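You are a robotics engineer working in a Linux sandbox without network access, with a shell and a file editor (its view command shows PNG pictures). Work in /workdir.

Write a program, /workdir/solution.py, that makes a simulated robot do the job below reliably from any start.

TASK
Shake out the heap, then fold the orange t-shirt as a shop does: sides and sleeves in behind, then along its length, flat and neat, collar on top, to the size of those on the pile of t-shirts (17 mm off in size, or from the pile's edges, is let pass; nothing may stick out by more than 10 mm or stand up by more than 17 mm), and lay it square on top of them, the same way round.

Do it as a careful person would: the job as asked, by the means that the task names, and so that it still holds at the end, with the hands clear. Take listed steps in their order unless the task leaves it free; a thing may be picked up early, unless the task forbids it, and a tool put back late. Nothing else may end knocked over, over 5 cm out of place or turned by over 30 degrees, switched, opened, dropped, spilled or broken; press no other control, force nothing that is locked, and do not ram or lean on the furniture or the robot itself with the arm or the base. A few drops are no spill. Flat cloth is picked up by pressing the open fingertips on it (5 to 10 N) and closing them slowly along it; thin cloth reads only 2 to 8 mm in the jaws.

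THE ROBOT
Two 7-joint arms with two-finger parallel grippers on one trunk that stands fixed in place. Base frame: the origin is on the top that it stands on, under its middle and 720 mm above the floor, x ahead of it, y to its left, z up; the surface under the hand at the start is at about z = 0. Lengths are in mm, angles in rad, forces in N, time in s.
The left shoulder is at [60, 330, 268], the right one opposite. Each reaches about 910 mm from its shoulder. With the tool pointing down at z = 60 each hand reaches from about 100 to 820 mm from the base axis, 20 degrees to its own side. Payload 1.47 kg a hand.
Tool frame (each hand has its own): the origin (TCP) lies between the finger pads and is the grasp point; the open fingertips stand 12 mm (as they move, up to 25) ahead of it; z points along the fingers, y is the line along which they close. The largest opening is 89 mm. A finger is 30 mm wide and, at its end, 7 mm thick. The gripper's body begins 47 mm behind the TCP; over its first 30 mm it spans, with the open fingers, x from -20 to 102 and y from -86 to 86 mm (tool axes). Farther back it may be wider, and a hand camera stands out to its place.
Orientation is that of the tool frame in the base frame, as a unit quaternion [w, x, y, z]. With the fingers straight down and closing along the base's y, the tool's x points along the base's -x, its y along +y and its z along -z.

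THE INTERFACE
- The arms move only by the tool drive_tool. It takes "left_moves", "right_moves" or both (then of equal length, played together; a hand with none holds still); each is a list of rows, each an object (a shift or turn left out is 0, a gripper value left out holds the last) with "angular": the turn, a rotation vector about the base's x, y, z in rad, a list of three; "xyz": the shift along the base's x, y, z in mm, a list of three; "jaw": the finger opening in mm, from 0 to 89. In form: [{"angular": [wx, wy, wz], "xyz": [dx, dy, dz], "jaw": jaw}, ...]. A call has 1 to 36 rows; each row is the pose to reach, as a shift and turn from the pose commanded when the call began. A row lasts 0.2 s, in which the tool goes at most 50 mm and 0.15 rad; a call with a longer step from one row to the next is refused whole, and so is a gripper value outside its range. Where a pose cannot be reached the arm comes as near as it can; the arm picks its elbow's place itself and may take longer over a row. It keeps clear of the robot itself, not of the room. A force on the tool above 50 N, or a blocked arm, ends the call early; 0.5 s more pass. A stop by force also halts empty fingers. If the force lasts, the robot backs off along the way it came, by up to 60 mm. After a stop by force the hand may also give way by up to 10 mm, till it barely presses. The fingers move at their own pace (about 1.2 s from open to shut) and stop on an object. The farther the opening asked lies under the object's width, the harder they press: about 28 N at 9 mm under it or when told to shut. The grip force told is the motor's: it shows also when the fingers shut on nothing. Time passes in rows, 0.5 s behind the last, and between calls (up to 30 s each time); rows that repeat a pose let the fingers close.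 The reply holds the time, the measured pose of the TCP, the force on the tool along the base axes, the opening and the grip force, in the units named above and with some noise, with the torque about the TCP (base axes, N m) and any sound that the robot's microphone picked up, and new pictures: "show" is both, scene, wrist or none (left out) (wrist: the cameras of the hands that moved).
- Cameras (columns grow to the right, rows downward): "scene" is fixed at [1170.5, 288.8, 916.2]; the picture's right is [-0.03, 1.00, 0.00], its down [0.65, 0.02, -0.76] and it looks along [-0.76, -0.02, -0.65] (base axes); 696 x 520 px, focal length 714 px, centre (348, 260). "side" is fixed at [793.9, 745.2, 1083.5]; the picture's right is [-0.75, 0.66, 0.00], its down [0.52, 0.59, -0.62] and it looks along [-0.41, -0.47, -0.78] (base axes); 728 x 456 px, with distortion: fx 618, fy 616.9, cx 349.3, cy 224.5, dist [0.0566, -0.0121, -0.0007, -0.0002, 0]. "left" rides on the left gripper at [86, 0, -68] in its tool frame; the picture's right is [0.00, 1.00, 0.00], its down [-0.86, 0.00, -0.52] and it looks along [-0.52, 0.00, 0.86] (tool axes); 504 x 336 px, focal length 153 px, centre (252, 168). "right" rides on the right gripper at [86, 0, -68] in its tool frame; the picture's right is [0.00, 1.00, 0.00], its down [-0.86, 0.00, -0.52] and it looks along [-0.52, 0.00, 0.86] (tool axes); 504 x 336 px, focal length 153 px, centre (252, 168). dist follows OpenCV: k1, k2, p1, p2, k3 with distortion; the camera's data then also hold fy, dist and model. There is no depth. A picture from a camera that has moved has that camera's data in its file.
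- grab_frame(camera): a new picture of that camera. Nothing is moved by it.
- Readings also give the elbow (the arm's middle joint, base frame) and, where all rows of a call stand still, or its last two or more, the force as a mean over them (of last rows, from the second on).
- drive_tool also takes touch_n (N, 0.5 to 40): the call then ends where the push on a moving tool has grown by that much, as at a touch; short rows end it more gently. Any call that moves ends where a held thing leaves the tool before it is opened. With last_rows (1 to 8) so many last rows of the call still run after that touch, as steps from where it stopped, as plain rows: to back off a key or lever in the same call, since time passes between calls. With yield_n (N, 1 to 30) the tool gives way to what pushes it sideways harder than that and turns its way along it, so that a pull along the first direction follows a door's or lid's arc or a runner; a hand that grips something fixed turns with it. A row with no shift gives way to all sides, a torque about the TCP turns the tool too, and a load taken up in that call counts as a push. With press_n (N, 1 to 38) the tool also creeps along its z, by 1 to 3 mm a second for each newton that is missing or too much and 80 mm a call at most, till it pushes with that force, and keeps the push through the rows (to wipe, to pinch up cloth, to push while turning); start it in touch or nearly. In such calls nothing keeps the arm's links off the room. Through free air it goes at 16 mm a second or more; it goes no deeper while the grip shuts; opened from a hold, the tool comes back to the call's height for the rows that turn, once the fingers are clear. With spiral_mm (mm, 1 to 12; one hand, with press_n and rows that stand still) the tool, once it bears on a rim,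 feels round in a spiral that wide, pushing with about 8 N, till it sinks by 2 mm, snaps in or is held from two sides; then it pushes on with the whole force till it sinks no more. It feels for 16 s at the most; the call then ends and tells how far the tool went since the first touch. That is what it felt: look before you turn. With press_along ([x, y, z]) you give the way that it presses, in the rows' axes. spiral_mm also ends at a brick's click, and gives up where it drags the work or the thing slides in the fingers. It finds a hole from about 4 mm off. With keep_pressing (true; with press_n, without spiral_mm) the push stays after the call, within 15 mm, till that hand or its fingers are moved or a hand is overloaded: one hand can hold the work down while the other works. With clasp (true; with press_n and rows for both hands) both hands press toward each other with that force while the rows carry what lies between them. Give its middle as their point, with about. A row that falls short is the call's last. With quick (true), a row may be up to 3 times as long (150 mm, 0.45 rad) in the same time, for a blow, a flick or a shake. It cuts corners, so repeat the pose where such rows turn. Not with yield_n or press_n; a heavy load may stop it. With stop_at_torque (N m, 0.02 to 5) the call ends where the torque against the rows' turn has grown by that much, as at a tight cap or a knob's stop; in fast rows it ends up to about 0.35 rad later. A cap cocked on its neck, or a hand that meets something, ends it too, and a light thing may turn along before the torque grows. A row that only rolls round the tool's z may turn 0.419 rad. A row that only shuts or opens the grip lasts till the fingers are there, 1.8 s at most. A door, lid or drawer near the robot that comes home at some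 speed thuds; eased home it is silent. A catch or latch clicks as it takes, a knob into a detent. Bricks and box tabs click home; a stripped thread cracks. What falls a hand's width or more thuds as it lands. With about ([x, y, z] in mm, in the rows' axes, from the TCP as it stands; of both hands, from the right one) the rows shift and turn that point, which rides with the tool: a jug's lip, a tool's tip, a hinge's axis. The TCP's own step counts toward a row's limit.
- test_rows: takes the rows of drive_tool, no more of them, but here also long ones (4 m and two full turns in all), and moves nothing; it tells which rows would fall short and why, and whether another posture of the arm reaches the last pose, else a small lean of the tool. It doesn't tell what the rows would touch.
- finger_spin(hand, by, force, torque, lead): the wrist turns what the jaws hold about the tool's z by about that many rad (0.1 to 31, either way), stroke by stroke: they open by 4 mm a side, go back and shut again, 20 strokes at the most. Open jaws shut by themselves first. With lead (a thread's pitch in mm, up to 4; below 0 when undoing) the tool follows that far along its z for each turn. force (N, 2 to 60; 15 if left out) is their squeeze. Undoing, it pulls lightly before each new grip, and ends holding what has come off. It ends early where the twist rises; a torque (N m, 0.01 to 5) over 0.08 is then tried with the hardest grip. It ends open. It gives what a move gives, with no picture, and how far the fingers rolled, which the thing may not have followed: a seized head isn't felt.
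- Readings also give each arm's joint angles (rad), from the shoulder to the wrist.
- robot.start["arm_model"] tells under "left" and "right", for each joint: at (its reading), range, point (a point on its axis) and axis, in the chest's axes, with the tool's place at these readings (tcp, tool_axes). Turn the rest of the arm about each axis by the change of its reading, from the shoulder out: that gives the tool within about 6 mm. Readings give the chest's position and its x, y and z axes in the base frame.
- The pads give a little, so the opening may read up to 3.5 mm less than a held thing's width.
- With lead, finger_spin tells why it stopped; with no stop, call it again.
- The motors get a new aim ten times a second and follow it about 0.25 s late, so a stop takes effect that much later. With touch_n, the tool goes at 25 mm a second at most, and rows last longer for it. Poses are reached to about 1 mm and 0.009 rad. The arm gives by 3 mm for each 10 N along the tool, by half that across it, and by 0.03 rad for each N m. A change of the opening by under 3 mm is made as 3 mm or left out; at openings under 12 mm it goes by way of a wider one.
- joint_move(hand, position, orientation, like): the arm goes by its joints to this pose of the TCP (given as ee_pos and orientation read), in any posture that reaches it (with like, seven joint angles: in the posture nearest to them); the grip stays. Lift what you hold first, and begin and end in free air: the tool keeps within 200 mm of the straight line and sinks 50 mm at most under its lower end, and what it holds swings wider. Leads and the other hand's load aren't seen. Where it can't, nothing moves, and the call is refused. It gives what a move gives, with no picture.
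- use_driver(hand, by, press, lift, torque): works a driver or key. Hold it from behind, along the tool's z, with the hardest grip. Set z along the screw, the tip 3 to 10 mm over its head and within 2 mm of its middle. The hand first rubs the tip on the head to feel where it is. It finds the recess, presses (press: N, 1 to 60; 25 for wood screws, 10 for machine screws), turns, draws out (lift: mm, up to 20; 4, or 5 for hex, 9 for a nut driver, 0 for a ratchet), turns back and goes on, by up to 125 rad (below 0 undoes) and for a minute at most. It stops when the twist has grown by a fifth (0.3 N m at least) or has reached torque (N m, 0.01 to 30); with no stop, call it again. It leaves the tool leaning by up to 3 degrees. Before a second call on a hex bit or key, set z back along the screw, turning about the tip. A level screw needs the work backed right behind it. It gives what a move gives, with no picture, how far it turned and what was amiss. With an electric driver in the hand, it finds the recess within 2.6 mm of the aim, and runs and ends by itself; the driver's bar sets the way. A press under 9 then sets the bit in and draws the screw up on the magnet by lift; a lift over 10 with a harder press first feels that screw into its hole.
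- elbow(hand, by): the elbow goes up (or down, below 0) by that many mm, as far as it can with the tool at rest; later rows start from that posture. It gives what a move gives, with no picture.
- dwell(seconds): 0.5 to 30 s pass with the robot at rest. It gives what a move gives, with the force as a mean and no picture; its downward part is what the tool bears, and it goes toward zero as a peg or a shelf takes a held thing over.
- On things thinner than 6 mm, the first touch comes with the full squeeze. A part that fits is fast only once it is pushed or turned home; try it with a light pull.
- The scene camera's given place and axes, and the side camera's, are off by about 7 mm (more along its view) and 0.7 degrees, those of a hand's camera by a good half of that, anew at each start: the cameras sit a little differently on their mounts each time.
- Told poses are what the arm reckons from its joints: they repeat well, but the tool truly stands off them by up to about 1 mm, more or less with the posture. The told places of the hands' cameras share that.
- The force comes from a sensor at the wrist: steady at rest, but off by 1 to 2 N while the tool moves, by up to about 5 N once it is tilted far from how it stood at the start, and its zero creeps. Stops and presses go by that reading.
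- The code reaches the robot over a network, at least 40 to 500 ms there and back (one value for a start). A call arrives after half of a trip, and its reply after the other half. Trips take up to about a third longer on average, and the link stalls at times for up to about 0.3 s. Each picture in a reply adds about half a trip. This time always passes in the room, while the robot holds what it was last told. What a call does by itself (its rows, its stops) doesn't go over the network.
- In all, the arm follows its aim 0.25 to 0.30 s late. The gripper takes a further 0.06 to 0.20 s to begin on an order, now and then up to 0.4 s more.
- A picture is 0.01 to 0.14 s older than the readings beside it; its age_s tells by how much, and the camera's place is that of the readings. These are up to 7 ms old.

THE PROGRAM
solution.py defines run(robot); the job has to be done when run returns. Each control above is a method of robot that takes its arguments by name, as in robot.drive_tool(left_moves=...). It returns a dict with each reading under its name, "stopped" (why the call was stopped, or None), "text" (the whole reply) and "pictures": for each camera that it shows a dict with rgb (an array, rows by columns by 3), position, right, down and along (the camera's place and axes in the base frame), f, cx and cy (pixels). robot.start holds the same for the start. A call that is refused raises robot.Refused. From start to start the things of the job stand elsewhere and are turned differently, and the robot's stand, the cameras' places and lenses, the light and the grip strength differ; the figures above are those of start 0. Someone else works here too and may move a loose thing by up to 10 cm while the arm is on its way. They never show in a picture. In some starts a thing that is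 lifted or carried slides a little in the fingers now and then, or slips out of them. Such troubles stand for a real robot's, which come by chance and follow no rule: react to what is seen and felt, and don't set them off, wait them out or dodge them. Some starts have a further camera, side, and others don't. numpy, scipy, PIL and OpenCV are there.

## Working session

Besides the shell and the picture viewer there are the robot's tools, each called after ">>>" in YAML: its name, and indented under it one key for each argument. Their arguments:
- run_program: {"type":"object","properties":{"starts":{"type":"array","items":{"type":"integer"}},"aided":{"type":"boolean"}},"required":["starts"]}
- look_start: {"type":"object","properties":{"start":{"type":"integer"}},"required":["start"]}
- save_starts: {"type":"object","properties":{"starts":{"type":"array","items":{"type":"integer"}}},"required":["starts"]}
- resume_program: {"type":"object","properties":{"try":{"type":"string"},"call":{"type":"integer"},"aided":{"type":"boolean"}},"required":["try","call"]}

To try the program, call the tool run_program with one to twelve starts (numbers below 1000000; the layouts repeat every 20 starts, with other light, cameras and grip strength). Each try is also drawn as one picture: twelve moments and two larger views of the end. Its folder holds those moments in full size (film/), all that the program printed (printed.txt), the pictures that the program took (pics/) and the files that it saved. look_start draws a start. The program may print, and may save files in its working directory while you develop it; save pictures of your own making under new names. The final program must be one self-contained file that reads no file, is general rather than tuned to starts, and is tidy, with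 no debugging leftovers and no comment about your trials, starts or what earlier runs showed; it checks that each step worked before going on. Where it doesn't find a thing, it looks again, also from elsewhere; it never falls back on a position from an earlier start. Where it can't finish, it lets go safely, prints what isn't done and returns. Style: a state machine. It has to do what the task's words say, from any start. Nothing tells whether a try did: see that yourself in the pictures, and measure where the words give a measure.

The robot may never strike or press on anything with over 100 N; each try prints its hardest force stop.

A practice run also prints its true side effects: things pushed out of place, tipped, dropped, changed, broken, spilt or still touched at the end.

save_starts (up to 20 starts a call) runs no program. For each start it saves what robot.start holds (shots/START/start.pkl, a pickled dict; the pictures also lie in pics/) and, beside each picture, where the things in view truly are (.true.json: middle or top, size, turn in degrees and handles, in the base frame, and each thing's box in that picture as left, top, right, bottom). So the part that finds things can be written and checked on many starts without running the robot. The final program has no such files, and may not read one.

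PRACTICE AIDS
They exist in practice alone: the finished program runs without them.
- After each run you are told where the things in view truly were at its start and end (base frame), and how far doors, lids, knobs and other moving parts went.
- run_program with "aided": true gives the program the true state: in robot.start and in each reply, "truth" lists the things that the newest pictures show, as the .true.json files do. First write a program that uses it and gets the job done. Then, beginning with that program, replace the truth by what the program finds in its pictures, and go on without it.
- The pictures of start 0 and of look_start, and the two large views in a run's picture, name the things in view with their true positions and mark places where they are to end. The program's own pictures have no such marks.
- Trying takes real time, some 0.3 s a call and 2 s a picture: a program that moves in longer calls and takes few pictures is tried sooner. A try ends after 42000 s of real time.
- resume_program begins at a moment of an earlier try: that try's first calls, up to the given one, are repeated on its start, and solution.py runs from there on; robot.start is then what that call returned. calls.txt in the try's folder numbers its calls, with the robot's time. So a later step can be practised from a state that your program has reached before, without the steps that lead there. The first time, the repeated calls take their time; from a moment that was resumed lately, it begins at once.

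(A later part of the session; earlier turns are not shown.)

```bash
cd /workdir; cat src/g_paths.py
```

```text
# ---------------------------------------------------------------- paths for handling cloth
# Every track begins with the four keys that take an edge and ends with the four that let it go.

GIVE = 3.2               # how far below a surface the hand aims so as to press on it
TIPS_HANG, TIPS_SPAN = 300.0, 390.0    # of a shirt that is held by its sleeves
SHAKE_HEIGHT = 520.0
# how far the shirt may be drawn along the table before it is folded
SIDE_DRAGS, HEM_DRAGS = (0.0, 35.0, 70.0, 105.0), (0.0, 70.0, 140.0, 200.0, 250.0)
# a fold springs back, so these are laid that much beyond where they are to lie
CORNER_LEAD, SLEEVE_LEAD, HEM_LEAD = 27.0, 10.0, -2.0
DETOUR = 50.0            # what it costs to lay the shirt down once more on its way
STRIP_POINTS = grid(np.linspace(0, BODY_LENGTH, 12), np.linspace(-0.5, 0.5, 4) * FOLDED_WIDTH)
PACKET_INSET = 28.0      # from the packet's sides to the middle of the fingers


@dataclass(frozen=True)
class Pinch:
    """How an edge is taken or let go. The jaws meet at depth inside it; the open hand comes down with its middle
    at start, first slides on by tuck, and goes up by rise as it shuts. With a lean, the outer finger is the lower one."""
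    opening: float
    start: float
    depth: float
    height: float
    lean: float = 0.0
    tuck: float = 0.0
    rise: float = 0.0

    def keys(self, edge, inward, base=0.0, free=0.0):
        down, slid, shut = (key(edge + inside * direction(inward), base + self.height - GIVE, inward, self.lean, 0.0, free, opening)
                            for inside, opening in ((self.start, self.opening), (self.start + self.tuck, self.opening), (self.depth, 0)))
        return [key(down[..., :2], base + HOVER, inward, self.lean / 2, 0.0, 1.0, self.opening), down, slid, raised(shut, self.rise)]

    def release_keys(self, edge, inward, closing, base):
        """The keys in reverse, with the hand facing the way that is nearest to closing."""
        half_turns = np.pi * np.round((closing - inward) / np.pi)
        return [turned(keys, half_turns) for keys in self.keys(edge, inward, base + GIVE, free=1)[::-1]]


TAKE_TIP = Pinch(44, 28, 28, 4)
TAKE_EDGE = Pinch(36, 8, 24, 2.5)
TAKE_STRIP = Pinch(42, 10, 28, 1, 0.1, rise=2)
TAKE_PACKET = Pinch(50, 12, 30, 0, 0.25, rise=3)
DROP_TIP = Pinch(36, 0, 0, PILE_TOP + 18)
DROP_HEM = Pinch(28, 6, 24, 0, 0.5, 10)
DROP_FLAP = Pinch(28, 4, 24, 0, 0.7, 16)
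DROP_STRIP = Pinch(28, 2, 28, 0, 0.7, 20)
DROP_PACKET = Pinch(40, 0, 30, 10, 0.1, 20)


def fold_track(take, drop, edge, goal, base, drawn):
    """An edge is taken, drawn out to a point, and folded over to the goal."""
    inward = heading(goal - drawn)
    height = 0.9 * (length(goal - drawn) / 2 - take.depth) + 8
    return track(*take.keys(edge, inward), key(drawn + take.depth * direction(inward), 12 + length(drawn - edge) / 7, inward),
                 key((drawn + goal) / 2, height, inward, free=np.clip(height / 150, 0, 1)),
                 *drop.release_keys(goal, inward + np.pi, inward, base))


def hang_tracks(take, drop, edges, inwards, toward, goals, trailing, hang, lead, base=0.0):
    """Lifts cloth by two grips (the left hand's first) till it hangs, and lays it down again so that it trails from the goals."""
    before, after = (wrap(heading(pair[0] - pair[1]) - np.pi / 2) for pair in (edges, goals))
    turn = after - before
    taken = [take.keys(edge, inward) for edge, inward in zip(edges, inwards)]
    lifted = [keys[-1][..., :2] + 0.5 * hang * direction(toward) for keys in taken]
    run_up = [goal + (hang + drop.depth + lead) * direction(trailing) for goal in goals]
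    middle = (np.mean(lifted, 0) + np.mean(run_up, 0) + np.mean(goals, 0)) / 3
    tracks = []
    for keys, inward, goal, up, begin in zip(taken, inwards, goals, lifted, run_up):
        first, last = up - np.mean(lifted, 0), begin - np.mean(run_up, 0)
        midway = (length(first) + length(last))[..., None] / 2 * direction(heading(first) + turn / 2)
        tracks.append(track(*keys, key(up, 0.75 * hang, inward, free=1),
                            key(middle + midway, base + 1.1 * hang + 50, inward + turn / 2, free=1),
                            key(begin, base + hang + 5, inward + turn, free=1),
                            *drop.release_keys(goal, trailing, inward + turn, base)))
    return tracks


def tips_tracks(tips, inwards, place):
    """From two tips of the heap to a lay that leaves the hem at the place's origin."""
    goals = place.world([TIPS_HANG, TIPS_SPAN / 2]), place.world([TIPS_HANG, -TIPS_SPAN / 2])
    swap = goals[0][..., 1:] < goals[1][..., 1:]
    goals = np.where(swap, goals[1], goals[0]), np.where(swap, goals[0], goals[1])
    tracks = hang_tracks(TAKE_TIP, DROP_TIP, tips, inwards, heading(place.origin - np.mean(tips, 0)), goals,
                         place.angle + np.pi, TIPS_HANG, 20)
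    for keys in tracks:
        keys[..., 4, :3] = keys[..., 3, :3] + 220 * UP
        keys[..., 5, 2] = SHAKE_HEIGHT
        keys[..., 7:, 3:7] = keys[..., 6:7, 3:7]
    return tracks


def hem_tracks(grips, inward, place, sides):
    """From the hem's corners (the left hand's first) to a lay with these on the given sides of the place."""
    half = length(grips[0] - grips[1]) / 2
    return hang_tracks(TAKE_EDGE, DROP_HEM, grips, (inward, inward), inward,
                       [place.world([-8, side * half]) for side in sides], place.angle, BODY_LENGTH - TAKE_EDGE.depth, 20)


def flap_tracks(body, grips, base=6.0, drag=0.0):
    """Draws the shirt sideways by points of a side edge, given in the body's frame, and folds these in over the back;
    base is what a sleeve comes to lie on."""
    tracks = []
    for station, out in grips:
        lead, under = (SLEEVE_LEAD, base) if station > BODY_LENGTH / 2 else (CORNER_LEAD, 6.0)
        edge, goal, drawn = body.world(grid([station], np.sign(out) * np.array([abs(out), FOLDED_WIDTH - lead - abs(out) + drag, abs(out) + drag])))
        tracks.append(fold_track(TAKE_EDGE, DROP_FLAP, edge, goal, under, drawn))
    return tracks


def hem_over_tracks(strip, hems, reach, drag):
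    """Draws the strip back by two points of its hem, given in its frame, and folds these up to the collar."""
    return [fold_track(TAKE_STRIP, DROP_STRIP, strip.world([a, b]), strip.world([reach + HEM_LEAD - drag, b]),
                       14, strip.world([a - drag, b])) for a, b in hems]


def stack_tracks(packet, pile, grips, drop):
    """Turns the packet over onto the pile by two points of its fold, given in its frame; the hands leave over its middle."""
    tracks = hang_tracks(TAKE_PACKET, drop, packet.world(grips), (packet.angle,) * 2, packet.angle, pile.world(grips * [1, -1]),
                         pile.angle, packet.size[0] - TAKE_PACKET.depth, 12, PILE_TOP)
    for keys in tracks:
        keys[-1, :2] += 50 * pile.ahead
    return tracks


def crossing(before, after):
    """By how much too far the hands must cross if the line between their grips goes from the one to the other."""
    before, after = before[..., 1], after[..., 1]
    return np.maximum(np.minimum(np.maximum(before, after), np.maximum(-before, -after)) - CROSSING, 0)


class Places:
    """Rates the places on the table where the shirt might lie, as frames at the middle of its hem."""

    def __init__(self, planner):
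        self.planner = planner
        x, y, angle = np.meshgrid(np.arange(160, 560, 15.0), np.arange(-330, 331, 15.0), np.radians(np.arange(0, 360, 6.0)))
        self.all = Frame(np.stack([x.ravel(), y.ravel()], 1), angle.ravel())

    def _crowding(self, places, parts):
        """What it costs that parts of the shirt lie on the pile, beyond the table, or against the robot or other things.
        Each part is given by its points, the room that they need, and the weights of these three."""
        room, ahead, left, cost = self.planner.room, places.ahead, places.left, 0.0
        for points, needed, weights in parts:
            worst = -np.inf
            for a, b in points:
                at = places.origin + a * ahead + b * left
                against = np.maximum(-self.planner.foot_distance(at), 20 - room.clutter_distance(at))
                worst = np.maximum(worst, [-self.planner.pile.distance(at), room.table.distance(at), against])
            cost = cost + np.array(weights) @ np.maximum(worst + needed, 0)
        return cost

    def _shortlist(self, reach, parts, count, surcharge=0.0):
        """The places at which the parts lie best; and what they cost."""
        places = Frame(self.all.origin - reach / 2 * self.all.ahead, self.all.angle)
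        cost = surcharge + self._crowding(places, parts)
        chosen, crowded = [], cost.copy()
        for _ in range(count):
            chosen.append(np.argmin(crowded))
            apart = np.hypot(length(self.all.origin - self.all.origin[chosen[-1]]), 200 * wrap(places.angle - places.angle[chosen[-1]]))
            crowded += 25 * np.exp(-(apart / 40) ** 2) + 1e3 * (apart == 0)
        return Frame(places.origin[chosen], places.angle[chosen]), cost[chosen]

    def _choose(self, places, batches, turns):
        """The best place and its plan, from batches of (tracks for all places, their costs)."""
        jobs = [job for tracks, _ in batches for job in zip(*tracks)]
        plan, best = self.planner.best_of_many(jobs, np.concatenate([cost for _, cost in batches]), orders=[HANDS], turns=turns)
        place = best % len(places.angle)
        return Frame(places.origin[place], places.angle[place]), plan

    def plan_shaking(self, tips, inwards):
        """The right hand rather takes the tip that lies more to the right and, of two in line, the farther one."""
        places, costs = self.for_shaking()
        batches = [(tips_tracks(tips[::order], inwards[::order], places), costs - 15 * order * unit(tips[0] - tips[1]) @ direction(1.8))
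                   for order in (1, -1)]
        return self._choose(places, batches, np.array([0, 1, 0.5, -0.5]) * np.pi)

    def plan_spreading(self, grips, inward, face_up):
        """The best place for folding, and the plan that lays the shirt there face down, if that can be done in one go.
        The grips are the hem's left and right corners. All later steps are tried out at each place that may yet be best."""
        sides = np.array(SIDES) * (-1 if face_up else 1)
        surcharge = np.minimum(crossing(grips[0] - grips[1], sides[0] * length(grips[0] - grips[1]) * self.all.left), DETOUR)
        places, costs = self.for_folding(surcharge)
        best = np.inf, None, None
        for i in np.argsort(costs):
            place, cost = Body(places.origin[i], places.angle[i]), costs[i]
            for outer in (1, -1):
                cost += self._lack_at_side(place, outer) if cost < best[0] - 9 else np.inf
            if cost < best[0] - 9:
                cost += self._lack_at_length(place)
            if cost < best[0] - 9:
                jobs = [hem_tracks(grips[::order], inward, place, sides[::order]) for order in (1, -1)]
                plan = self.planner.best_plan(jobs, tries=4, orders=[HANDS], swings=ELBOW_SWINGS)[0]
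                best = min(best, (cost + min(plan.lack, DETOUR), place, plan if plan.lack < DETOUR else None), key=lambda entry: entry[0])
        return best[1:]

    def _lack_at_side(self, body, outer):
        side = max(SIDES, key=lambda side: outer * self.planner.pile.distance(body.world([BODY_LENGTH / 2, side * BODY_WIDTH / 2])))
        pairs = itertools.product(grid([30, 50], [BODY_WIDTH / 2]), SLEEVE_TIP + [[0, 0], [-28, -10], [30, -15]])
        return self.planner.best_plan([flap_tracks(body, np.array(pair) * [1, side]) for pair in pairs], [0, 6, 6, 11, 17, 17], tries=3)[0].lack

    def plan_turning(self, grips, inward):
        """Lays the shirt crosswise before the robot, from where either hand can take either corner of its hem."""
        places, costs = self.for_shaking(100 * np.abs(np.cos(self.all.angle)))
        return self._choose(places, [(hem_tracks(grips[::order], inward, places, SIDES[::way]), costs)
                                     for order in (1, -1) for way in (1, -1)], (0.0, np.pi))

    def for_shaking(self, surcharge=0.0):
        """Places at which the shirt can trail from its sleeves and be taken up by its hem."""
        half = BODY_WIDTH / 2
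        places, cost = self._shortlist(TIPS_HANG, [
            (grid([-25, 30, 60], [-half - 10, -80, 0, 80, half + 10]), 15, (1, 1, 1)),
            (grid(np.linspace(60, TIPS_HANG, 5), np.linspace(-half, half, 7)), 0, (0.7, 0.3, 3)),
            (grid([TIPS_HANG], [-TIPS_SPAN / 2, TIPS_SPAN / 2]), 10, (0.3, 0.3, 3))], 60, surcharge)
        taking = [track(*TAKE_EDGE.keys(places.world([20, side * (half - 20)]), places.angle)) for side in SIDES]
        return places, cost - self.planner.promises(taking)

    def for_folding(self, surcharge):
        """Places at which the shirt has room to be folded, and from which it can be turned over onto the pile."""
        half, span = BODY_WIDTH / 2, FOLDED_WIDTH - 2 * PACKET_INSET
        surcharge = (surcharge + 3 * crossing(span * self.all.left, -span * self.planner.pile.left)
                     + 200 * np.maximum(np.abs(wrap(self.planner.pile.angle + np.pi - self.all.angle)) - 1.9, 0))
        return self._shortlist(BODY_LENGTH, [
            (STRIP_POINTS, 5, (1, 1, 1)),
            (grid(np.linspace(0, 0.93 * BODY_LENGTH, 12), [-half, half]), 0, (0.15, 0.5, 1)),
            (grid([30], [-half, half]), 20, (1, 1, 1)),
            (grid([SLEEVE_TIP[0]], [-SLEEVE_TIP[1], SLEEVE_TIP[1]]), 15, (0.6, 0.6, 0.6)),
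            (grid([300, 360, 400], [-190, 190]), 0, (0.1, 0.1, 0.3))], 36, surcharge)

    def _plan_flap(self, body, choices, base=6.0, drag=0.0, tries=14):
        """The best plan for any of the choices, each a grip with its cost for every hand that works."""
        jobs = [flap_tracks(body, [grip for grip, _ in choice], base, drag) for choice in choices]
        for keys in itertools.chain(*jobs):
            keys[:5, 2] += PILE_TOP * (self.planner.pile.distance(keys[3, :2]) < -35)
        costs = [sum(cost + 2 * max(self.planner.room.table.distance(body.world(grip)) + 25, 0) for grip, cost in choice) for choice in choices]
        return self.planner.best_of_many(jobs, np.array(costs), tries)[0]

    def plan_side_fold(self, body, flaps):
        """The plan for folding in one of the sides that lie out, each given by the possible grips of its parts; and where the
        body then lies, since it is first drawn toward that side if this makes room for the later steps.
        Only where the hands can't take the parts together does one hand take one of them."""
        base, best = 18 - 6 * len(flaps), (np.inf, None, body)
        sides = sorted(flaps, key=lambda side: self.planner.pile.distance(body.world([BODY_LENGTH / 2, side * BODY_WIDTH / 2])))
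        for drag, side in itertools.product(SIDE_DRAGS, sides):
            drawn = replace(body, origin=body.world([0, side * drag]))
            parts = [(STRIP_POINTS, 5, (1, 1, 1)), ([SLEEVE_TIP * [1, -side]], 15, (0.6, 0.6, 0.6))]
            cost = 0.15 * drag * len(flaps) + self._crowding(drawn, parts[:len(flaps)])
            if cost < best[0] - 9:
                plan = self._plan_flap(body, list(itertools.product(*flaps[side])), base, drag, 6)
                cost += plan.lack if plan.margin >= TIGHTEST else np.inf
            if cost < best[0] - 9:
                cost += (self._plan_flap(drawn, list(itertools.product(*flaps[-side])), tries=4).lack if -side in flaps
                         else self._lack_at_length(drawn))
            if cost < best[0] - 9:
                best = cost, plan, drawn
            if best[0] < 18:
                break
        return best[1] or self._plan_flap(body, [(choice,) for part in flaps[sides[0]] for choice in part], base), best[2]

    def _lack_at_length(self, strip):
        return max(self.plan_length_fold(strip, grid([0.0], np.array(SIDES) * (FOLDED_WIDTH / 2 - 28)), 25)[0] - 25, 0)

    def plan_length_fold(self, strip, hems, enough=0.0):
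        """What the best way to fold the strip and then stack it lacks, how far it first draws the strip back, and the plan for the fold."""
        size = np.array([strip.reach / 2 + 6, FOLDED_WIDTH])
        grips = grid([-size[0] / 2], np.array(SIDES) * (size[1] / 2 - PACKET_INSET))
        outline = grid(np.linspace(-0.6, 0.5, 5) * size[0], [-size[1] / 2, size[1] / 2])
        best = np.inf, None, None
        for drag in HEM_DRAGS:
            packet = Box(strip.world([strip.reach - drag - size[0] / 2, 0]), strip.angle, size)
            cost = 0.03 * drag + self._crowding(packet, [(outline, 5, (1.5, 0.7, 1))])
            if cost < best[0] - 3:
                plan = self.planner.best_plan([hem_over_tracks(strip, hems, strip.reach, drag)], tries=2)[0]
                cost += plan.lack + 100 * (plan.margin < TIGHTEST)
            if cost < best[0] - 3:
                cost += self.plan_stacking(packet, grips, 3).lack
                best = min(best, (cost, drag, plan), key=lambda entry: entry[0])
            if best[0] < enough:
                break
        return best

    def plan_stacking(self, packet, grips, tries=14):
        """The hands are leant no more than they must, since the packet hangs askew from leaning hands.
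        Where room is scarce they smooth the fold for a shorter way."""
        pile, across = self.planner.pile, packet.left[1] - self.planner.pile.left[1]
        orders = [order for order in (1, -1) if order * across > -0.3]
        choices = list(itertools.product(orders, (0.0, 9.0, 18.0)))
        jobs = [stack_tracks(packet, pile, grips[::order], replace(DROP_PACKET, start=spared, tuck=DROP_PACKET.tuck - spared))
                for order, spared in choices]
        return self.planner.best_plan(jobs, [0.7 * spared for _, spared in choices], tries, 5.0, orders=[HANDS], swings=ELBOW_SWINGS)[0]
```

```bash
cd /workdir; cat src/h_job.py
```

```text
# ---------------------------------------------------------------- handling cloth

HOLDING = 0.6            # the least opening that means cloth in the jaws
LET_PASS, STICKING_OUT = 17.0, 10.0
PILE_RIM = 12.0          # by how much the pile is longer and wider than the face of its top shirt
MOST_SETBACKS, MOST_SHAKES, MOST_SPREADS, MOST_FLAPS = 9, 4, 5, 6


class Handling:
    """Carries out planned tracks: takes the cloth, carries it and lets it go."""

    def __init__(self, hands, eyes):
        self.hands, self.eyes = hands, eyes
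        self.keys = {}

    def holds(self):
        return all(HOLDING < self.hands.width(hand) < 34 for hand in self.keys)

    def _go(self, pick, paces, **options):
        return self.hands.follow({hand: np.array(pick(keys)) for hand, keys in self.keys.items()}, paces, **options)

    def take(self, plan, things):
        """Makes sure that the things still lie as seen, presses the fingertips on the cloth, closes them along it
        and lifts it a little."""
        if plan.margin < TIGHTEST:
            raise Setback("the hands have no room to take the shirt there")
        self.hands.travel(plan.starts)
        if any(has_moved(thing, view) for view in map(self.eyes.snap, plan.keys) for thing in things):
            raise Moved("the shirt or the pile has been moved")
        self.keys = {hand: keys.copy() for hand, keys in plan.keys.items()}
        if self._go(lambda k: [raised(k[1], 22), raised(k[1], 8), k[1]], (STEADY, 8, 4)):
            raise Setback("a hand met something on its way down")
        self.hands.press(self.keys)
        for hand, keys in self.keys.items():
            keys[1:4, 2] += self.hands.fingertips(hand)[2] - keys[1, 2]

        def closing(k):
            steps = np.linspace(k[2], k[3], 5)
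            steps[1:4, 7] = np.maximum(steps[1:4, 7], 13)
            return [*steps, k[3], k[3], raised(k[3], 4), raised(k[3], 22)]

        if self._go(closing, 10, touch_n=22):
            self._go(lambda k: [raised(k[3], 5)] * 4 + [raised(k[3], 22)], 10)
        if not self.holds():
            self._go(lambda k: [raised(k[3], GIVE), raised(k[2], GIVE), raised(k[1], GIVE), k[0]], (10, 4, 8, STEADY))
            raise Setback("the fingers did not catch the cloth")

    def carry(self, first, last, paces):
        """Goes through these keys of the track; tells whether the cloth is still in every hand."""
        while first <= last:
            stopped = self._go(lambda k: k[first:last + 1], np.atleast_1d(paces)[first - last - 1:])
            if not stopped:
                break
            if "left the tool" not in stopped:
                raise Setback(f"a hand was stopped ({stopped})")
            hand, keys = next(iter(self.keys.items()))
            here, legs = self.hands.fingertips(hand), keys[first - 1:last + 1, :3]
            first += int(np.argmin(length(legs[:-1] - here) + length(legs[1:] - here) - length(np.diff(legs, axis=0))))
        return self.holds()

    def _set_span(self, span):
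        """Sets how far the hands are apart from the top of their tracks on."""
        left, right = (self.keys[hand][5:, :2] for hand in HANDS)
        apart = unit(left - right) * (span - length(left - right))[:, None] / 2
        left += apart
        right -= apart

    def shake_and_lay(self, span, times):
        """Lifts the shirt, draws the hands apart till it is all but taut, shakes it and lays it down."""
        self._set_span(span)
        if self.carry(4, 5, FAST):
            self._set_span(420.0)
            self._go(lambda k: [k[5]], 5, touch_n=3)
            self._set_span(length(self.hands.fingertips("left") - self.hands.fingertips("right")) - 10)
            self._go(lambda k: [k[5]], STEADY)
            self.hands.shake([0, 0, -100], times)
        self.carry(6, 7, (FAST, STEADY))
        self.release()

    def hang_and_lay(self):
        """Lets the packet come to rest, clear of the pile, before it is lowered onto it."""
        self.keys = {hand: np.insert(keys, 6, [raised(keys[6], 35)] * 6, 0) for hand, keys in self.keys.items()}
        self.carry(4, 13, (STEADY, STEADY) + (20,) * 8)

    def fold_over(self):
        self.carry(4, 6, min(STEADY, max(length(keys[6, :2] - keys[4, :2]) for keys in self.keys.values()) / 9 + 1))
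        self.release()

    def release(self):
        held = self.holds()
        self._go(lambda k: [k[-3], k[-3], k[-2], raised(k[-2], 45), k[-1]], (3, FAST, 12, 15, FAST))
        self.keys = {}
        if not held:
            raise Setback("the shirt slipped from the fingers")

    def let_go(self):
        """Lowers whatever the hands still hold, opens them and takes them up."""
        holding = [hand for hand in self.keys if HOLDING < self.hands.width(hand) < 20]
        self.keys = {}
        if holding:
            drops = {hand: max(self.hands.fingertips(hand)[2] - PILE_TOP - 30, 0) for hand in holding}
            shares = np.linspace(0, 1, int(max(drops.values()) / FAST) + 2)[1:]
            self.hands.drive({hand: [{"xyz": [0.0, 0.0, -float(drop * share)]} for share in shares] for hand, drop in drops.items()})
            self.hands.set_jaws(50, holding)
        self.hands.rise(HOVER + 30)


# ---------------------------------------------------------------- the job

class Job:
    """The state machine. Each state looks, acts on what it sees, and names the next state."""

    # where it goes on after a setback in a state, if not with that state; and what is then still to be done
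    RESUME = {"shake_out": "inspect", "spread": "inspect", "fold_length": "fold_sides"}
    UNDONE = {"fold_sides": "folded or laid on the pile", "fold_length": "folded along its length or laid on the pile",
              "stack": "laid on the pile", "check": "seen to lie square on the pile"}

    def __init__(self, robot):
        self.planner = Planner(robot.start)
        self.hands = Hands(robot, self.planner)
        self.eyes = Eyes(robot, self.hands, self.planner)
        self.cloth = Handling(self.hands, self.eyes)
        self.places = Places(self.planner)
        self.pile = self.pile_top = self.shirt = None    # as last seen
        self.spot = None                                 # where the shirt was laid since: middle and size
        self.sleeves = self.hem = self.body = self.laid = None
        self.interrupted = None
        self.shakes = self.spreads = self.flaps = self.stackings = 0

    def run(self):
        state, setbacks = "survey", 0
        while state != "done":
            try:
                state = getattr(self, state)()
            except Setback as setback:
                print(f"{state}: {setback}")
                setbacks += 1
                self.planner.doubt += 5
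                with suppress(Setback):
                    self.cloth.let_go()
                if isinstance(setback, DeadEnd) or setbacks >= MOST_SETBACKS:
                    print("Not done: the shirt is not " + self.UNDONE.get(state, "spread out, folded or laid on the pile") + ".")
                    break
                state = self.RESUME.get(state, state)
                if isinstance(setback, Moved):
                    state, self.interrupted = "find_again", state
        with suppress(Setback):
            self.hands.travel({hand: self.planner.rests[hand][0] for hand in HANDS})

    # -------- looking

    def look_at_pile(self, near):
        """Looks from straight above, and again, from elsewhere, if the pile is not where it was expected."""
        for size in (240, 300, 400):
            top, pile = find_pile(self.eyes.look(near, size)[0], near)
            if pile is not None and length(pile.origin - near) < 40:
                self.pile, self.pile_top = pile, top
                self.planner.pile = Box(pile.origin, pile.angle, pile.size + 20, PILE_TOP)
                return
            near = near if top is None else top.centre
        raise Setback("the pile is not to be seen")

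    def look_at_shirt(self, z=3.0):
        """Looks from straight above, and again, from elsewhere, if the shirt is not where it was expected."""
        for _ in range(3):
            centre, size = self.spot or self.shirt.spot
            self.spot = None
            shirt = find_shirt(self.eyes.look(centre, size), self.eyes.room.table, self.pile, centre, z=z)
            self.shirt = shirt or self.look_all_round(self.eyes.survey())
            if shirt is not None and length(shirt.outline - centre).max() < 0.75 * size + 60:
                break
        return self.shirt

    def look_all_round(self, views):
        """Finds the shirt, and what else lies on the table, in the views of a survey."""
        room = self.eyes.room
        shirt = find_shirt(views, room.table, self.pile, room.table.origin, 750, step=3.0)
        if shirt is None:
            raise Setback("the shirt is not to be seen")
        points = room.chart.points
        room.find_clutter(views, room.chart.grown(shirt.covers(points), 50) | (self.pile.distance(points) < 50)
                          | (self.planner.foot_distance(points) < 50))
        return shirt

    def take(self, plan):
        """Cloth that lies on the pile seems to be elsewhere from every side, so only the rest of it is checked."""
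        on_table = replace(self.shirt, mask=self.shirt.mask & (self.pile.distance(self.shirt.chart.points) > 50))
        self.cloth.take(plan, [thing for thing in (on_table, self.pile_top) if thing is not None])

    # -------- states

    def survey(self):
        views = self.eyes.survey()
        self.look_at_pile(locate_pile(views, self.eyes.room.table))
        self.shirt = self.look_all_round(views)
        return "inspect"

    def find_again(self):
        before, shirt = self.shirt, self.look_at_shirt()
        if self.body is not None:
            self.body = moved_along(self.body, before, shirt)
        try:
            self.look_at_pile(self.pile.origin)
        except Setback:
            if not (self.pile.distance(shirt.chart.points[shirt.mask]) < 0).any():
                raise
            self.pile_top = None    # it lies under the shirt, and is looked at again before the shirt is laid on it
        return self.interrupted

    def inspect(self):
        """Decides whether the shirt is still a heap, shows its hem, or lies open and face down, ready to be folded."""
        shirt = self.look_at_shirt()
        hems, laid, self.laid, self.body = find_hems(shirt), self.laid, None, None
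        if laid is not None and shirt.area > 0.65 * BODY_WIDTH * BODY_LENGTH:
            hems = [hem for hem in hems if abs(wrap(hem.angle - laid.angle)) < 0.4] or [laid]
        if not hems or not self.shakes:
            return "shake_out"
        self.hem = hems[0]
        if laid is None or lies_face_up(shirt, self.hem):
            return "spread"
        body = fit_body(shirt, self.hem)
        if not body_lies_open(body, 0.03 + 0.025 * self.spreads):
            return "spread"
        self.body, self.flaps = body, 0
        return "fold_sides"

    def shake_out(self):
        if self.shakes >= MOST_SHAKES:
            raise DeadEnd("the heap does not come open")
        tips = farthest_tips(self.shirt)
        if self.shakes == 1 and self.shirt.area > 0.6 * BODY_WIDTH * BODY_LENGTH:
            tips = tips_near(self.shirt, self.sleeves)
        place, plan = self.places.plan_shaking(tips, np.array([way_in(self.shirt, tip) for tip in tips]))
        self.take(plan)
        self.spot = place.world([TIPS_HANG / 2, 0]), 450
        self.sleeves = place.world(grid([TIPS_HANG], np.array(SIDES) * TIPS_SPAN / 2))
        self.shakes += 1
        self.cloth.shake_and_lay(max(length(tips[0] - tips[1]) - 56, 290), 3)
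        return "inspect"

    def spread(self):
        """Takes the shirt up by its hem and lays it face down; by way of a crosswise lay if it can't be done at once."""
        if self.spreads >= MOST_SPREADS:
            raise DeadEnd("the shirt does not come to lie flat")
        grips = self.hem.world(hem_grips(self.shirt, self.hem, 20 + np.arange(0, 100, 10), self.planner.pile))
        place, plan = self.places.plan_spreading(grips, self.hem.angle, lies_face_up(self.shirt, self.hem))
        at_once = plan is not None
        if not at_once:
            place, plan = self.places.plan_turning(grips, self.hem.angle)
        self.take(plan)
        self.spot = place.world([BODY_LENGTH / 2, 0]), 480
        self.spreads += 1
        self.laid = place if at_once else None
        self.cloth.shake_and_lay(length(grips[0] - grips[1]) - 10, 2)
        return "inspect"

    def fold_sides(self):
        """Folds in whatever still lies out at a side."""
        if self.flaps:
            self.look_at_shirt(z=5.0)
            folded = [side for side in SIDES if not flap_grips(self.shirt, self.body, side)]
            if folded:
                self.body = fit_strip(self.shirt, self.body, folded)
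        out = {side: parts for side in SIDES for parts in [flap_grips(self.shirt, self.body, side)] if parts}
        if not out:
            return "fold_length" if self.body.reach > 0.7 * BODY_LENGTH else "stack"
        if self.flaps >= MOST_FLAPS:
            raise DeadEnd("a side does not stay folded")
        plan, drawn = self.places.plan_side_fold(self.body, out)
        if plan.margin < TIGHTEST and len(out) == 2:
            self.planner.doubt += 10
            return "inspect"
        self.flaps += 1
        self.take(plan)
        self.body, self.spot = drawn, (drawn.world([BODY_LENGTH / 2, 0]), 440)
        self.cloth.fold_over()
        return "fold_sides"

    def fold_length(self):
        strip = self.body
        _, drag, plan = self.places.plan_length_fold(strip, hem_grips(self.shirt, strip, np.array([24, 34, 44]), self.planner.pile))
        self.take(plan)
        self.spot = strip.world([0.75 * strip.reach - drag, 0]), 240
        self.cloth.fold_over()
        return "stack"

    def stack(self):
        self.look_at_pile(self.pile.origin)
        packet = square_up(self.look_at_shirt(z=10.0), self.body.angle)
        grips = end_points(self.shirt, packet, np.array(SIDES) * (packet.size[1] / 2 - PACKET_INSET), -1)
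        plan = self.places.plan_stacking(packet, grips)
        self.stackings += 1
        self.take(plan)
        self.spot = self.pile.origin, 240
        self.cloth.hang_and_lay()
        with suppress(Setback):
            self.cloth.release()
        return "check"

    def check(self):
        shirt = self.look_at_shirt(z=PILE_TOP + 15)
        if self.pile.distance(shirt.centre) > 0 and shirt.print_area < 250 and self.stackings < 3:
            return "stack"
        pile, packet = replace(self.pile, size=self.pile.size + PILE_RIM), square_up(shirt, self.pile.angle)
        off = np.abs(np.abs(pile.local(packet.corners())) - pile.size / 2).max()
        faults = {f"it lies {off:.0f} mm off the pile's edges": off > LET_PASS,
                  "its size is not that of the others": np.abs(packet.size - pile.size).max() > LET_PASS,
                  "a part of it sticks out": packet.distance(shirt.outline).max() > STICKING_OUT,
                  "its front is not on top": shirt.print_area < 250}
        found = [fault for fault, present in faults.items() if present]
        print("Not done well: the shirt is folded, but " + ", and ".join(found) + "." if found else "The shirt lies folded on the pile.")
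        return "done"


def run(robot):
    Job(robot).run()
```

```bash
cd /workdir; cat src/c_plan.py
```

```text
# ---------------------------------------------------------------- planning of hand paths
# A track is an array of keys, each [x, y of the fingertips, height of their lowest corner, heading of the closing
# line, lean of the fingers along that line and across it, 1 where the hand may lean any way, opening of the jaws].

TIP = 25.0               # from the TCP to the half-shut fingertips
FINGER_WIDTH, FINGER_THICKNESS = 30.0, 7.0
MOST_PITCH = 0.55
FURNITURE_TOP = 325.0    # the arms stay above this wherever the floor is not seen beside the table
SAFE = 0.0               # margins are in mm beyond the clearance that is asked for
COMFORT, AMPLE = 14.0, 25.0
TIGHTEST = -8.0          # the least margin with which a path is still taken; the balls are then just apart
CROSSING = 30.0          # how far the right hand may be to the left of the left one at no cost
# how far a hand may be turned, leant and pitched away from its track, to gain room
TAKING_PLAY, CARRYING_PLAY, DROPPING_PLAY = (0.5, 0.0, 0.5), (0.7, 0.8, 0.6), (0.5, 0.35, 0.5)
ELBOW_SWINGS = (-1.2, 0.0, 1.2)


def other_hand(hand):
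    return HANDS[1 - HANDS.index(hand)]


def worth(margin):
    """Clearance is worth having up to a point, and lacking it costs dearly."""
    return np.where(margin < SAFE, 3 * margin - 10 - 100 * (margin < TIGHTEST), 0.6 * np.minimum(margin, AMPLE))


def key(xy, z, closing, lean=0.0, pitch=0.0, free=0.0, opening=0.0):
    xy = np.asarray(xy, float)
    return np.stack(np.broadcast_arrays(xy[..., 0], xy[..., 1], z, closing, lean, pitch, free, opening), -1).astype(float)


def track(*keys):
    return np.stack(np.broadcast_arrays(*keys), -2)


def raised(keys, by):
    return keys + by * np.eye(8)[2]


def opened(keys, opening):
    return keys + (opening - keys[..., 7:]) * np.eye(8)[7]


def turned(keys, by):
    """The same fingertip path and lean with the hand turned about the upright."""
    by = np.asarray(by)[..., None]
    keys = keys + by * np.eye(8)[3]
    keys[..., 4:6] = keys[..., 4:6] * np.cos(by) - left_of(keys[..., 4:6]) * np.sin(by)
    return keys


def subdivide(keys, counts):
    parts = [keys[..., i, None, :] + (keys[..., i + 1, None, :] - keys[..., i, None, :])
             * (np.arange(1, n + 1) / n)[:, None] for i, n in enumerate(counts) if n]
    return np.concatenate([keys[..., :1, :]] + parts, -2)


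def steps_between(keys, mm=80.0, rad=0.35):
    """Into how many steps each leg is cut for checking; legs that hardly move are left out."""
    change = np.diff(keys, axis=-2)
    need = np.maximum(length(change[..., :3]) / mm, length(change[..., 3:6]) / rad)
    return np.ceil(need.max(tuple(range(need.ndim - 1))) - 0.15).astype(int)


def corner_drop(turns, opening):
    """How far the lowest corner of the fingertips lies under their middle."""
    return np.abs(turns[..., 2, 0]) * FINGER_WIDTH / 2 + np.abs(turns[..., 2, 1]) * (opening / 2 + FINGER_THICKNESS)


def tool_poses(arm, keys):
    """TCP positions and orientations for keys, leaning as far as the arm's reach asks for."""
    offset = keys[..., :2] - arm.shoulder[:2]
    radial, closing = unit(offset), direction(keys[..., 3])
    across = left_of(closing)
    wished = keys[..., 4:5] * closing + keys[..., 5:6] * across
    leans = np.linspace(-0.9, 1.2, 43)
    out = length(offset)[..., None] - 272 * np.sin(leans) - 76 * np.cos(leans)
    up = keys[..., 2:3] + 272 * np.cos(leans) - 76 * np.sin(leans) - arm.shoulder[2]
    span = np.hypot(out, up)
    extra = leans - (wished * radial).sum(-1, keepdims=True)
    strain = np.maximum(np.maximum(span - 615, 195 - span), np.maximum(130 - out, 0)) + 25 * np.abs(extra)
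    weight = np.exp(strain.min(-1, keepdims=True) - strain)
    need = (weight * extra).sum(-1) / weight.sum(-1)
    share = (radial * across).sum(-1)
    pitch = np.clip(need * share / np.maximum(share ** 2, 0.3), -MOST_PITCH - keys[..., 5], MOST_PITCH - keys[..., 5])
    free = keys[..., 6:7]
    lean = wished + (1 - free) * pitch[..., None] * across + free * need[..., None] * radial
    upright = np.stack([at_height(across, 0), at_height(closing, 0), np.broadcast_to(-UP, keys[..., :3].shape)], -1)
    turns = rotation_matrices(at_height(-left_of(lean), 0)) @ upright
    return keys[..., :3] - TIP * turns[..., 2] + corner_drop(turns, keys[..., 7])[..., None] * UP, turns


def leaning_apart(tracks):
    """Hands that work close together point at each other a little, which keeps the wrists apart."""
    tracks = [t.copy() for t in tracks]
    for own, other in itertools.permutations(tracks, 2):
        toward = other[..., :2] - own[..., :2]
        lean = np.clip((200 - length(toward)) / 300, 0, 0.25)
        own[..., 5] += lean * (unit(toward) * left_of(direction(own[..., 3]))).sum(-1)
    return tracks


@dataclass
class Plan:
    """The track of each hand that works, the postures in which both arms begin, and how far their elbows are swung aside."""
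    keys: dict
    starts: dict
    margin: float
    cost: float
    swings: np.ndarray
    trouble: float    # the sum of what each arm, and the gap between them, lacks before the plan is eased

    @property
    def score(self):
        return worth(self.margin) - self.cost

    @property
    def lack(self):
        """How far the score falls short of a comfortable plan's."""
        return np.clip(3 - self.score, 0, 100)

    @property
    def promise(self):
        """The score to be hoped for once the hands have been leant out of the way."""
        return np.clip(self.margin, 0, AMPLE) / 2 + 0.4 * self.trouble + 2 * min(self.margin + 50, 0) - self.cost


class Planner:
    """Rates paths by their clearance from the room, the pile and the robot itself."""

    def __init__(self, start):
        self.arms = {hand: Arm(start, hand) for hand in HANDS}
        self.post = np.array([c for c, _ in POST_BALLS], float), np.array([r for _, r in POST_BALLS], float)
        self.room = None
        self.pile = None
        self.chance, self.doubt = np.random.default_rng(0), 0.0    # doubt blurs the costs, so that a retry goes another way
        self.rests = {hand: self._rest_postures(hand) for hand in HANDS}

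    def clearance(self, hand, q):
        """The margins of each posture, one for each kind of obstacle, and the arm's balls."""
        arm = self.arms[hand]
        balls = arm.balls(q)
        moving = arm.ball_link >= 2
        centres, radii, finger = balls[..., moving, :], arm.radii[moving], arm.is_finger[moving]
        bottom = centres[..., 2] - radii
        gaps = [arm.joint_room(q) - 6, arm.self_gap(balls) - 25, ball_gap(centres, radii, *self.post) - 12,
                np.where(finger, np.inf, 2 * bottom - 4).min(-1)]
        if self.room is not None:
            beside, above = self.room.furniture_distance(centres), centres[..., 2] - FURNITURE_TOP
            gap = np.hypot(np.maximum(beside, 0), np.maximum(above, 0)) + np.minimum(np.maximum(beside, above), 0)
            gaps.append((gap - radii - np.where(arm.ball_link[moving] > 2, 10, 14)).min(-1))
        if self.pile is not None:
            gap = np.maximum(self.pile.distance(centres) - radii, bottom - self.pile.top)
            gaps.append(np.where(finger, np.inf, 2 * gap - 4).min(-1))
        return np.stack(gaps, -1), balls

    def between_arms(self, balls):
        return ball_gap(balls["left"], self.arms["left"].radii, balls["right"], self.arms["right"].radii) - 10

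    def rate(self, hand, keys, counts, swing=0.0):
        """Margins (by path, step and kind), first postures and balls for a batch of one hand's tracks."""
        steps = subdivide(keys, counts)
        positions, turns = tool_poses(self.arms[hand], steps)
        postures, miss = self.arms[hand].follow(positions, turns, swing)
        margins, balls = self.clearance(hand, postures)
        more = np.stack([AMPLE + 5 - 10 * miss, self.finger_margin(positions, turns, steps[..., 7])], -1)
        return np.concatenate([margins, more], -1), postures[:, 0], balls

    def finger_margin(self, positions, turns, openings):
        """Open fingers may come very near the pile, so it is their corners that count; shut ones carry cloth and go faster."""
        if self.pile is None:
            return np.full(openings.shape, np.inf)
        back = FINGER_BACK + openings[..., None, None] * [0, 0.5, 0]
        corners = positions[..., None, :] + np.concatenate([back, back * [1, -1, 1]], -2) @ np.swapaxes(turns, -1, -2)
        beside = self.pile.distance(corners) - 10 * (openings[..., None] < 1)
        return 3 * np.maximum(beside, corners[..., 2] - self.pile.top).min(-1) + 8

    def options(self, tracks, turns=(0.0, np.pi), orders=None, swings=(0.0,)):
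        """All plans for each of a batch of jobs; tracks holds one or two arrays (jobs by keys by 8).

        The hands may swap tracks, each may be turned by any of turns, and its elbow may be swung by any of swings.
        """
        tracks, jobs = leaning_apart(tracks), len(tracks[0])
        counts, ways = steps_between(np.array(tracks)), np.array(list(itertools.product(turns, swings)))
        variants = [np.concatenate([turned(t, turn) for turn in ways[:, 0]]) for t in tracks]
        prices = 12 * np.abs(wrap(ways[:, 0], np.pi)) + np.abs(ways[:, 1])
        found = [[] for _ in range(jobs)]
        for hands in orders or itertools.permutations(HANDS, len(tracks)):
            rated = {hand: (keys, *self.rate(hand, keys, counts, np.repeat(ways[:, 1], jobs))) for hand, keys in zip(hands, variants)}
            for choice in itertools.product(range(len(ways)), repeat=len(hands)):
                keys, margins, starts, balls = ({hand: rated[hand][part][c * jobs:(c + 1) * jobs] for hand, c in zip(hands, choice)}
                                                for part in range(4))
                cost = sum(0.5 * np.abs(starts[hand][:, 6]) + prices[c] for hand, c in zip(hands, choice))
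                cost = cost + self.doubt * self.chance.random(jobs)
                if len(hands) == 2:
                    gap = self.between_arms(balls).min(-1)
                    cost += np.maximum((keys["right"] - keys["left"])[..., 1].max(-1) - CROSSING, 0)
                else:
                    idle = other_hand(hands[0])
                    gaps = self.between_arms({**balls, idle: self.arms[idle].balls(self.rests[idle])[:, None, None]}).min(-1)
                    rest = np.argmax(np.minimum(gaps, 2 * AMPLE), 0)
                    gap, starts[idle] = gaps[rest, np.arange(jobs)], self.rests[idle][rest]
                margins = np.array([gap] + [m.min((1, 2)) for m in margins.values()])
                for job in range(jobs):
                    found[job].append(Plan({hand: k[job] for hand, k in keys.items()}, {hand: q[job] for hand, q in starts.items()},
                                           margins[:, job].min(), cost[job], ways[choice, 1], np.minimum(margins[:, job], 0).sum()))
        return found

    def promises(self, tracks, **freedom):
        """For each of a batch of jobs, what its best plan promises."""
        return np.array([max(plan.promise for plan in plans) for first in range(0, len(tracks[0]), 18)
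                         for plans in self.options([t[first:first + 18] for t in tracks], **freedom)])

    def ease(self, plan, scatter, comfort):
        """Turns and leans the hands, key by key, as little as gives their tracks this margin; the search begins with this scatter."""
        hands, keys, price = list(plan.keys), np.array(list(plan.keys.values())), COMFORT / comfort
        last = keys.shape[1] - 7
        phase = np.clip(np.arange(keys.shape[1]) - 3, 0, last)
        spread = np.array([TAKING_PLAY] + [CARRYING_PLAY] * (last - 1) + [DROPPING_PLAY])
        counts = steps_between(keys)
        counts[3:-3] = np.maximum(counts[3:-3], 3)
        resting = {hand: self.arms[hand].balls(q) for hand, q in plan.starts.items()}

        def try_out(xs):
            shares = np.tanh(xs).reshape(len(xs), len(hands), -1)
            change, swings = (shares[..., 1:].reshape(len(xs), len(hands), -1, 3) * spread)[:, :, phase], plan.swings + shares[..., 0]
            eased = turned(keys, change[..., 0])
            eased[..., 4:6] += change[..., 1:]
            rated = [self.rate(hand, eased[:, i], counts, swings[:, i]) for i, hand in enumerate(hands)]
            gaps = self.between_arms({**resting, **{hand: r[2] for hand, r in zip(hands, rated)}})
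            margins = np.concatenate([gaps] + [r[0].reshape(len(xs), -1) for r in rated], 1)
            lack = np.maximum(comfort - margins, 0)
            return np.concatenate([price * lack * (1 + np.minimum(lack, 30) / 10), 6 * xs], 1), eased, swings

        def slopes(x):
            misses = try_out(x + 0.05 * np.eye(len(x) + 1, len(x)))[0]
            return (misses[:-1] - misses[-1]).T / 0.05

        x = self.chance.normal(0, scatter, len(hands) * (spread.size + 1))
        x = least_squares(lambda x: try_out(x[None])[0][0], x, slopes, max_nfev=12, ftol=0.02).x
        _, (eased,), (swings,) = try_out(x[None])
        return self.checked(replace(plan, keys=dict(zip(hands, eased)), swings=swings, cost=plan.cost + price * np.tanh(x) @ np.tanh(x)))

    def checked(self, plan):
        """The plan with its margin found in small steps."""
        counts = steps_between(np.array(list(plan.keys.values())), 30.0, 0.13)
        balls, starts, margins = {hand: self.arms[hand].balls(q) for hand, q in plan.starts.items()}, dict(plan.starts), []
        for (hand, keys), swing in zip(plan.keys.items(), plan.swings):
            own, (starts[hand],), balls[hand] = self.rate(hand, keys[None], counts, swing)
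            margins.append(own.min())
        return replace(plan, starts=starts, margin=min(self.between_arms(balls).min(), *margins))

    def best_plan(self, jobs, costs=0.0, tries=14, comfort=COMFORT, **freedom):
        """The best plan for any of several jobs, each a list of tracks; and that job's number.
        The most promising plans are eased, and beyond the first few only as long as none is safe."""
        options = self.options([np.array(role) for role in zip(*jobs)], **freedom)
        plans, numbers = zip(*[(replace(plan, cost=plan.cost + cost), number)
                               for number, cost in enumerate(np.broadcast_to(costs, len(jobs))) for plan in options[number]])
        scores, hopes, ceilings = np.transpose([(plan.score, plan.promise, worth(comfort) - plan.cost - 0.4 * comfort) for plan in plans])
        best, scatters = (self.checked(plans[scores.argmax()]), numbers[scores.argmax()]), np.zeros(len(plans))
        firsts = np.array([np.ravel([keys[0] for keys in plan.keys.values()]) for plan in plans])
        for done in range(tries):
            i = np.argmax(np.where(ceilings > best[0].score, hopes, -np.inf))
            if ceilings[i] <= best[0].score or (done >= 4 and best[0].margin >= SAFE):
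                break
            best = max(best, (self.ease(plans[i], scatters[i], comfort), numbers[i]), key=lambda entry: entry[0].score)
            hopes -= 3 * np.equal(numbers, numbers[i]) + 12 * (firsts == firsts[i]).all(1)
            hopes[i], scatters[i] = 2 * min(hopes[i], 0) - 100, 0.4
        return best

    def best_of_many(self, jobs, costs, tries=14, **freedom):
        """The same for so many jobs that only the most promising ones are looked into."""
        few = np.argsort(costs - self.promises([np.array(role) for role in zip(*jobs)], **freedom))[:8]
        plan, number = self.best_plan([jobs[i] for i in few], costs[few], tries, swings=ELBOW_SWINGS, **freedom)
        return plan, few[number]

    def foot_distance(self, points):
        """How far points on the table are from where the robot stands on it."""
        feet = [(arm.shoulder[:2], 66) for arm in self.arms.values()] + [(np.array([5.0, 0.0]), 50)]
        return np.min([length(points - centre) - radius for centre, radius in feet], 0)

    def posture(self, hand, keys):
        return self.arms[hand].posture(*tool_poses(self.arms[hand], keys))[0]

    def lookout(self, hand, radius=380, inward=0.2, z=440, turn=0.3, pitch=0.4):
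        """A high pose from which the hand's camera overlooks the table."""
        shoulder = self.arms[hand].shoulder[:2]
        side = -np.sign(shoulder[1])
        return key(shoulder + radius * direction(side * inward), z, side * (inward + turn) - np.pi / 2, pitch=pitch, free=1)

    def _rest_postures(self, hand):
        return self.posture(hand, np.array([self.lookout(hand), self.lookout(hand, 380, -0.45, 450, 0.9, 0.3),
                                            self.lookout(hand, 270, -0.1, 560, 0.3, 0.2), self.lookout(hand, 420, -1.1, 480, 0.9, 0.3)]))

    def _straight_margins(self, hand, starts, ends, other):
        """The margins of moves by the joints, while the other arm stands in the posture other."""
        postures, idle = np.linspace(starts, ends, 14, axis=1), other_hand(hand)
        margins, balls = self.clearance(hand, postures)
        heights = self.arms[hand].pose(postures.reshape(-1, 7))[0][:, 2].reshape(len(postures), -1)
        margins = np.minimum(margins.min(-1), self.between_arms({hand: balls, idle: self.arms[idle].balls(other)}))
        return np.minimum(margins.min(1), heights.min(1) - np.minimum(heights[:, [0, -1]].min(1), 170) + 35), margins[:, 0]

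    def _way(self, hand, start, end, other, bends):
        """The margin and the postures of one arm's way: straight, or by the best of so many bends."""
        (margin,), (first,) = self._straight_margins(hand, start[None], end[None], other)
        way = [end]
        if bends and margin < AMPLE / 2:
            vias = start + (end - start) * self.chance.random((bends, 7)) + self.chance.normal(0, 0.25, (bends, 7))
            margins = np.minimum(self._straight_margins(hand, np.tile(start, (bends, 1)), vias, other)[0],
                                 self._straight_margins(hand, vias, np.tile(end, (bends, 1)), other)[0])
            margins[self.arms[hand].pose(vias)[0][:, 2] < 150] = -np.inf
            if margins.max() > margin + 3:
                margin, way = margins.max(), [vias[margins.argmax()], end]
        return margin - min(first, 0), way

    def route(self, now, goals):
        """Legs (hand, posture) that take the arms, one at a time, to their goals; and the route's margin."""
        known, best = {}, (-np.inf, None, None)
        for bends, detours in itertools.product((0, 40), sorted(itertools.product(range(5), repeat=2), key=np.count_nonzero)):
            for first, then in itertools.product(itertools.permutations(HANDS), repeat=2):
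                steps = [(hand, self.rests[hand][i - 1]) for hand, i in zip(first, detours) if i]
                state, legs, margin = dict(now), [], AMPLE
                for hand, end in steps + [(hand, goals[hand]) for hand in then]:
                    if np.abs(end - state[hand]).max() > 0.03:
                        name = hand, bends, np.array([state["left"], state["right"], end]).tobytes()
                        known[name] = known.get(name) or self._way(hand, state[hand], end, state[other_hand(hand)], bends)
                        margin, state[hand] = min(margin, known[name][0]), end
                        legs += [(hand, posture) for posture in known[name][1]]
                best = max(best, (worth(margin) - 4 * len(legs), margin, legs), key=lambda route: route[0])
            if best[1] > (SAFE if bends else AMPLE / 2):
                break
        return best[2], best[1]
```

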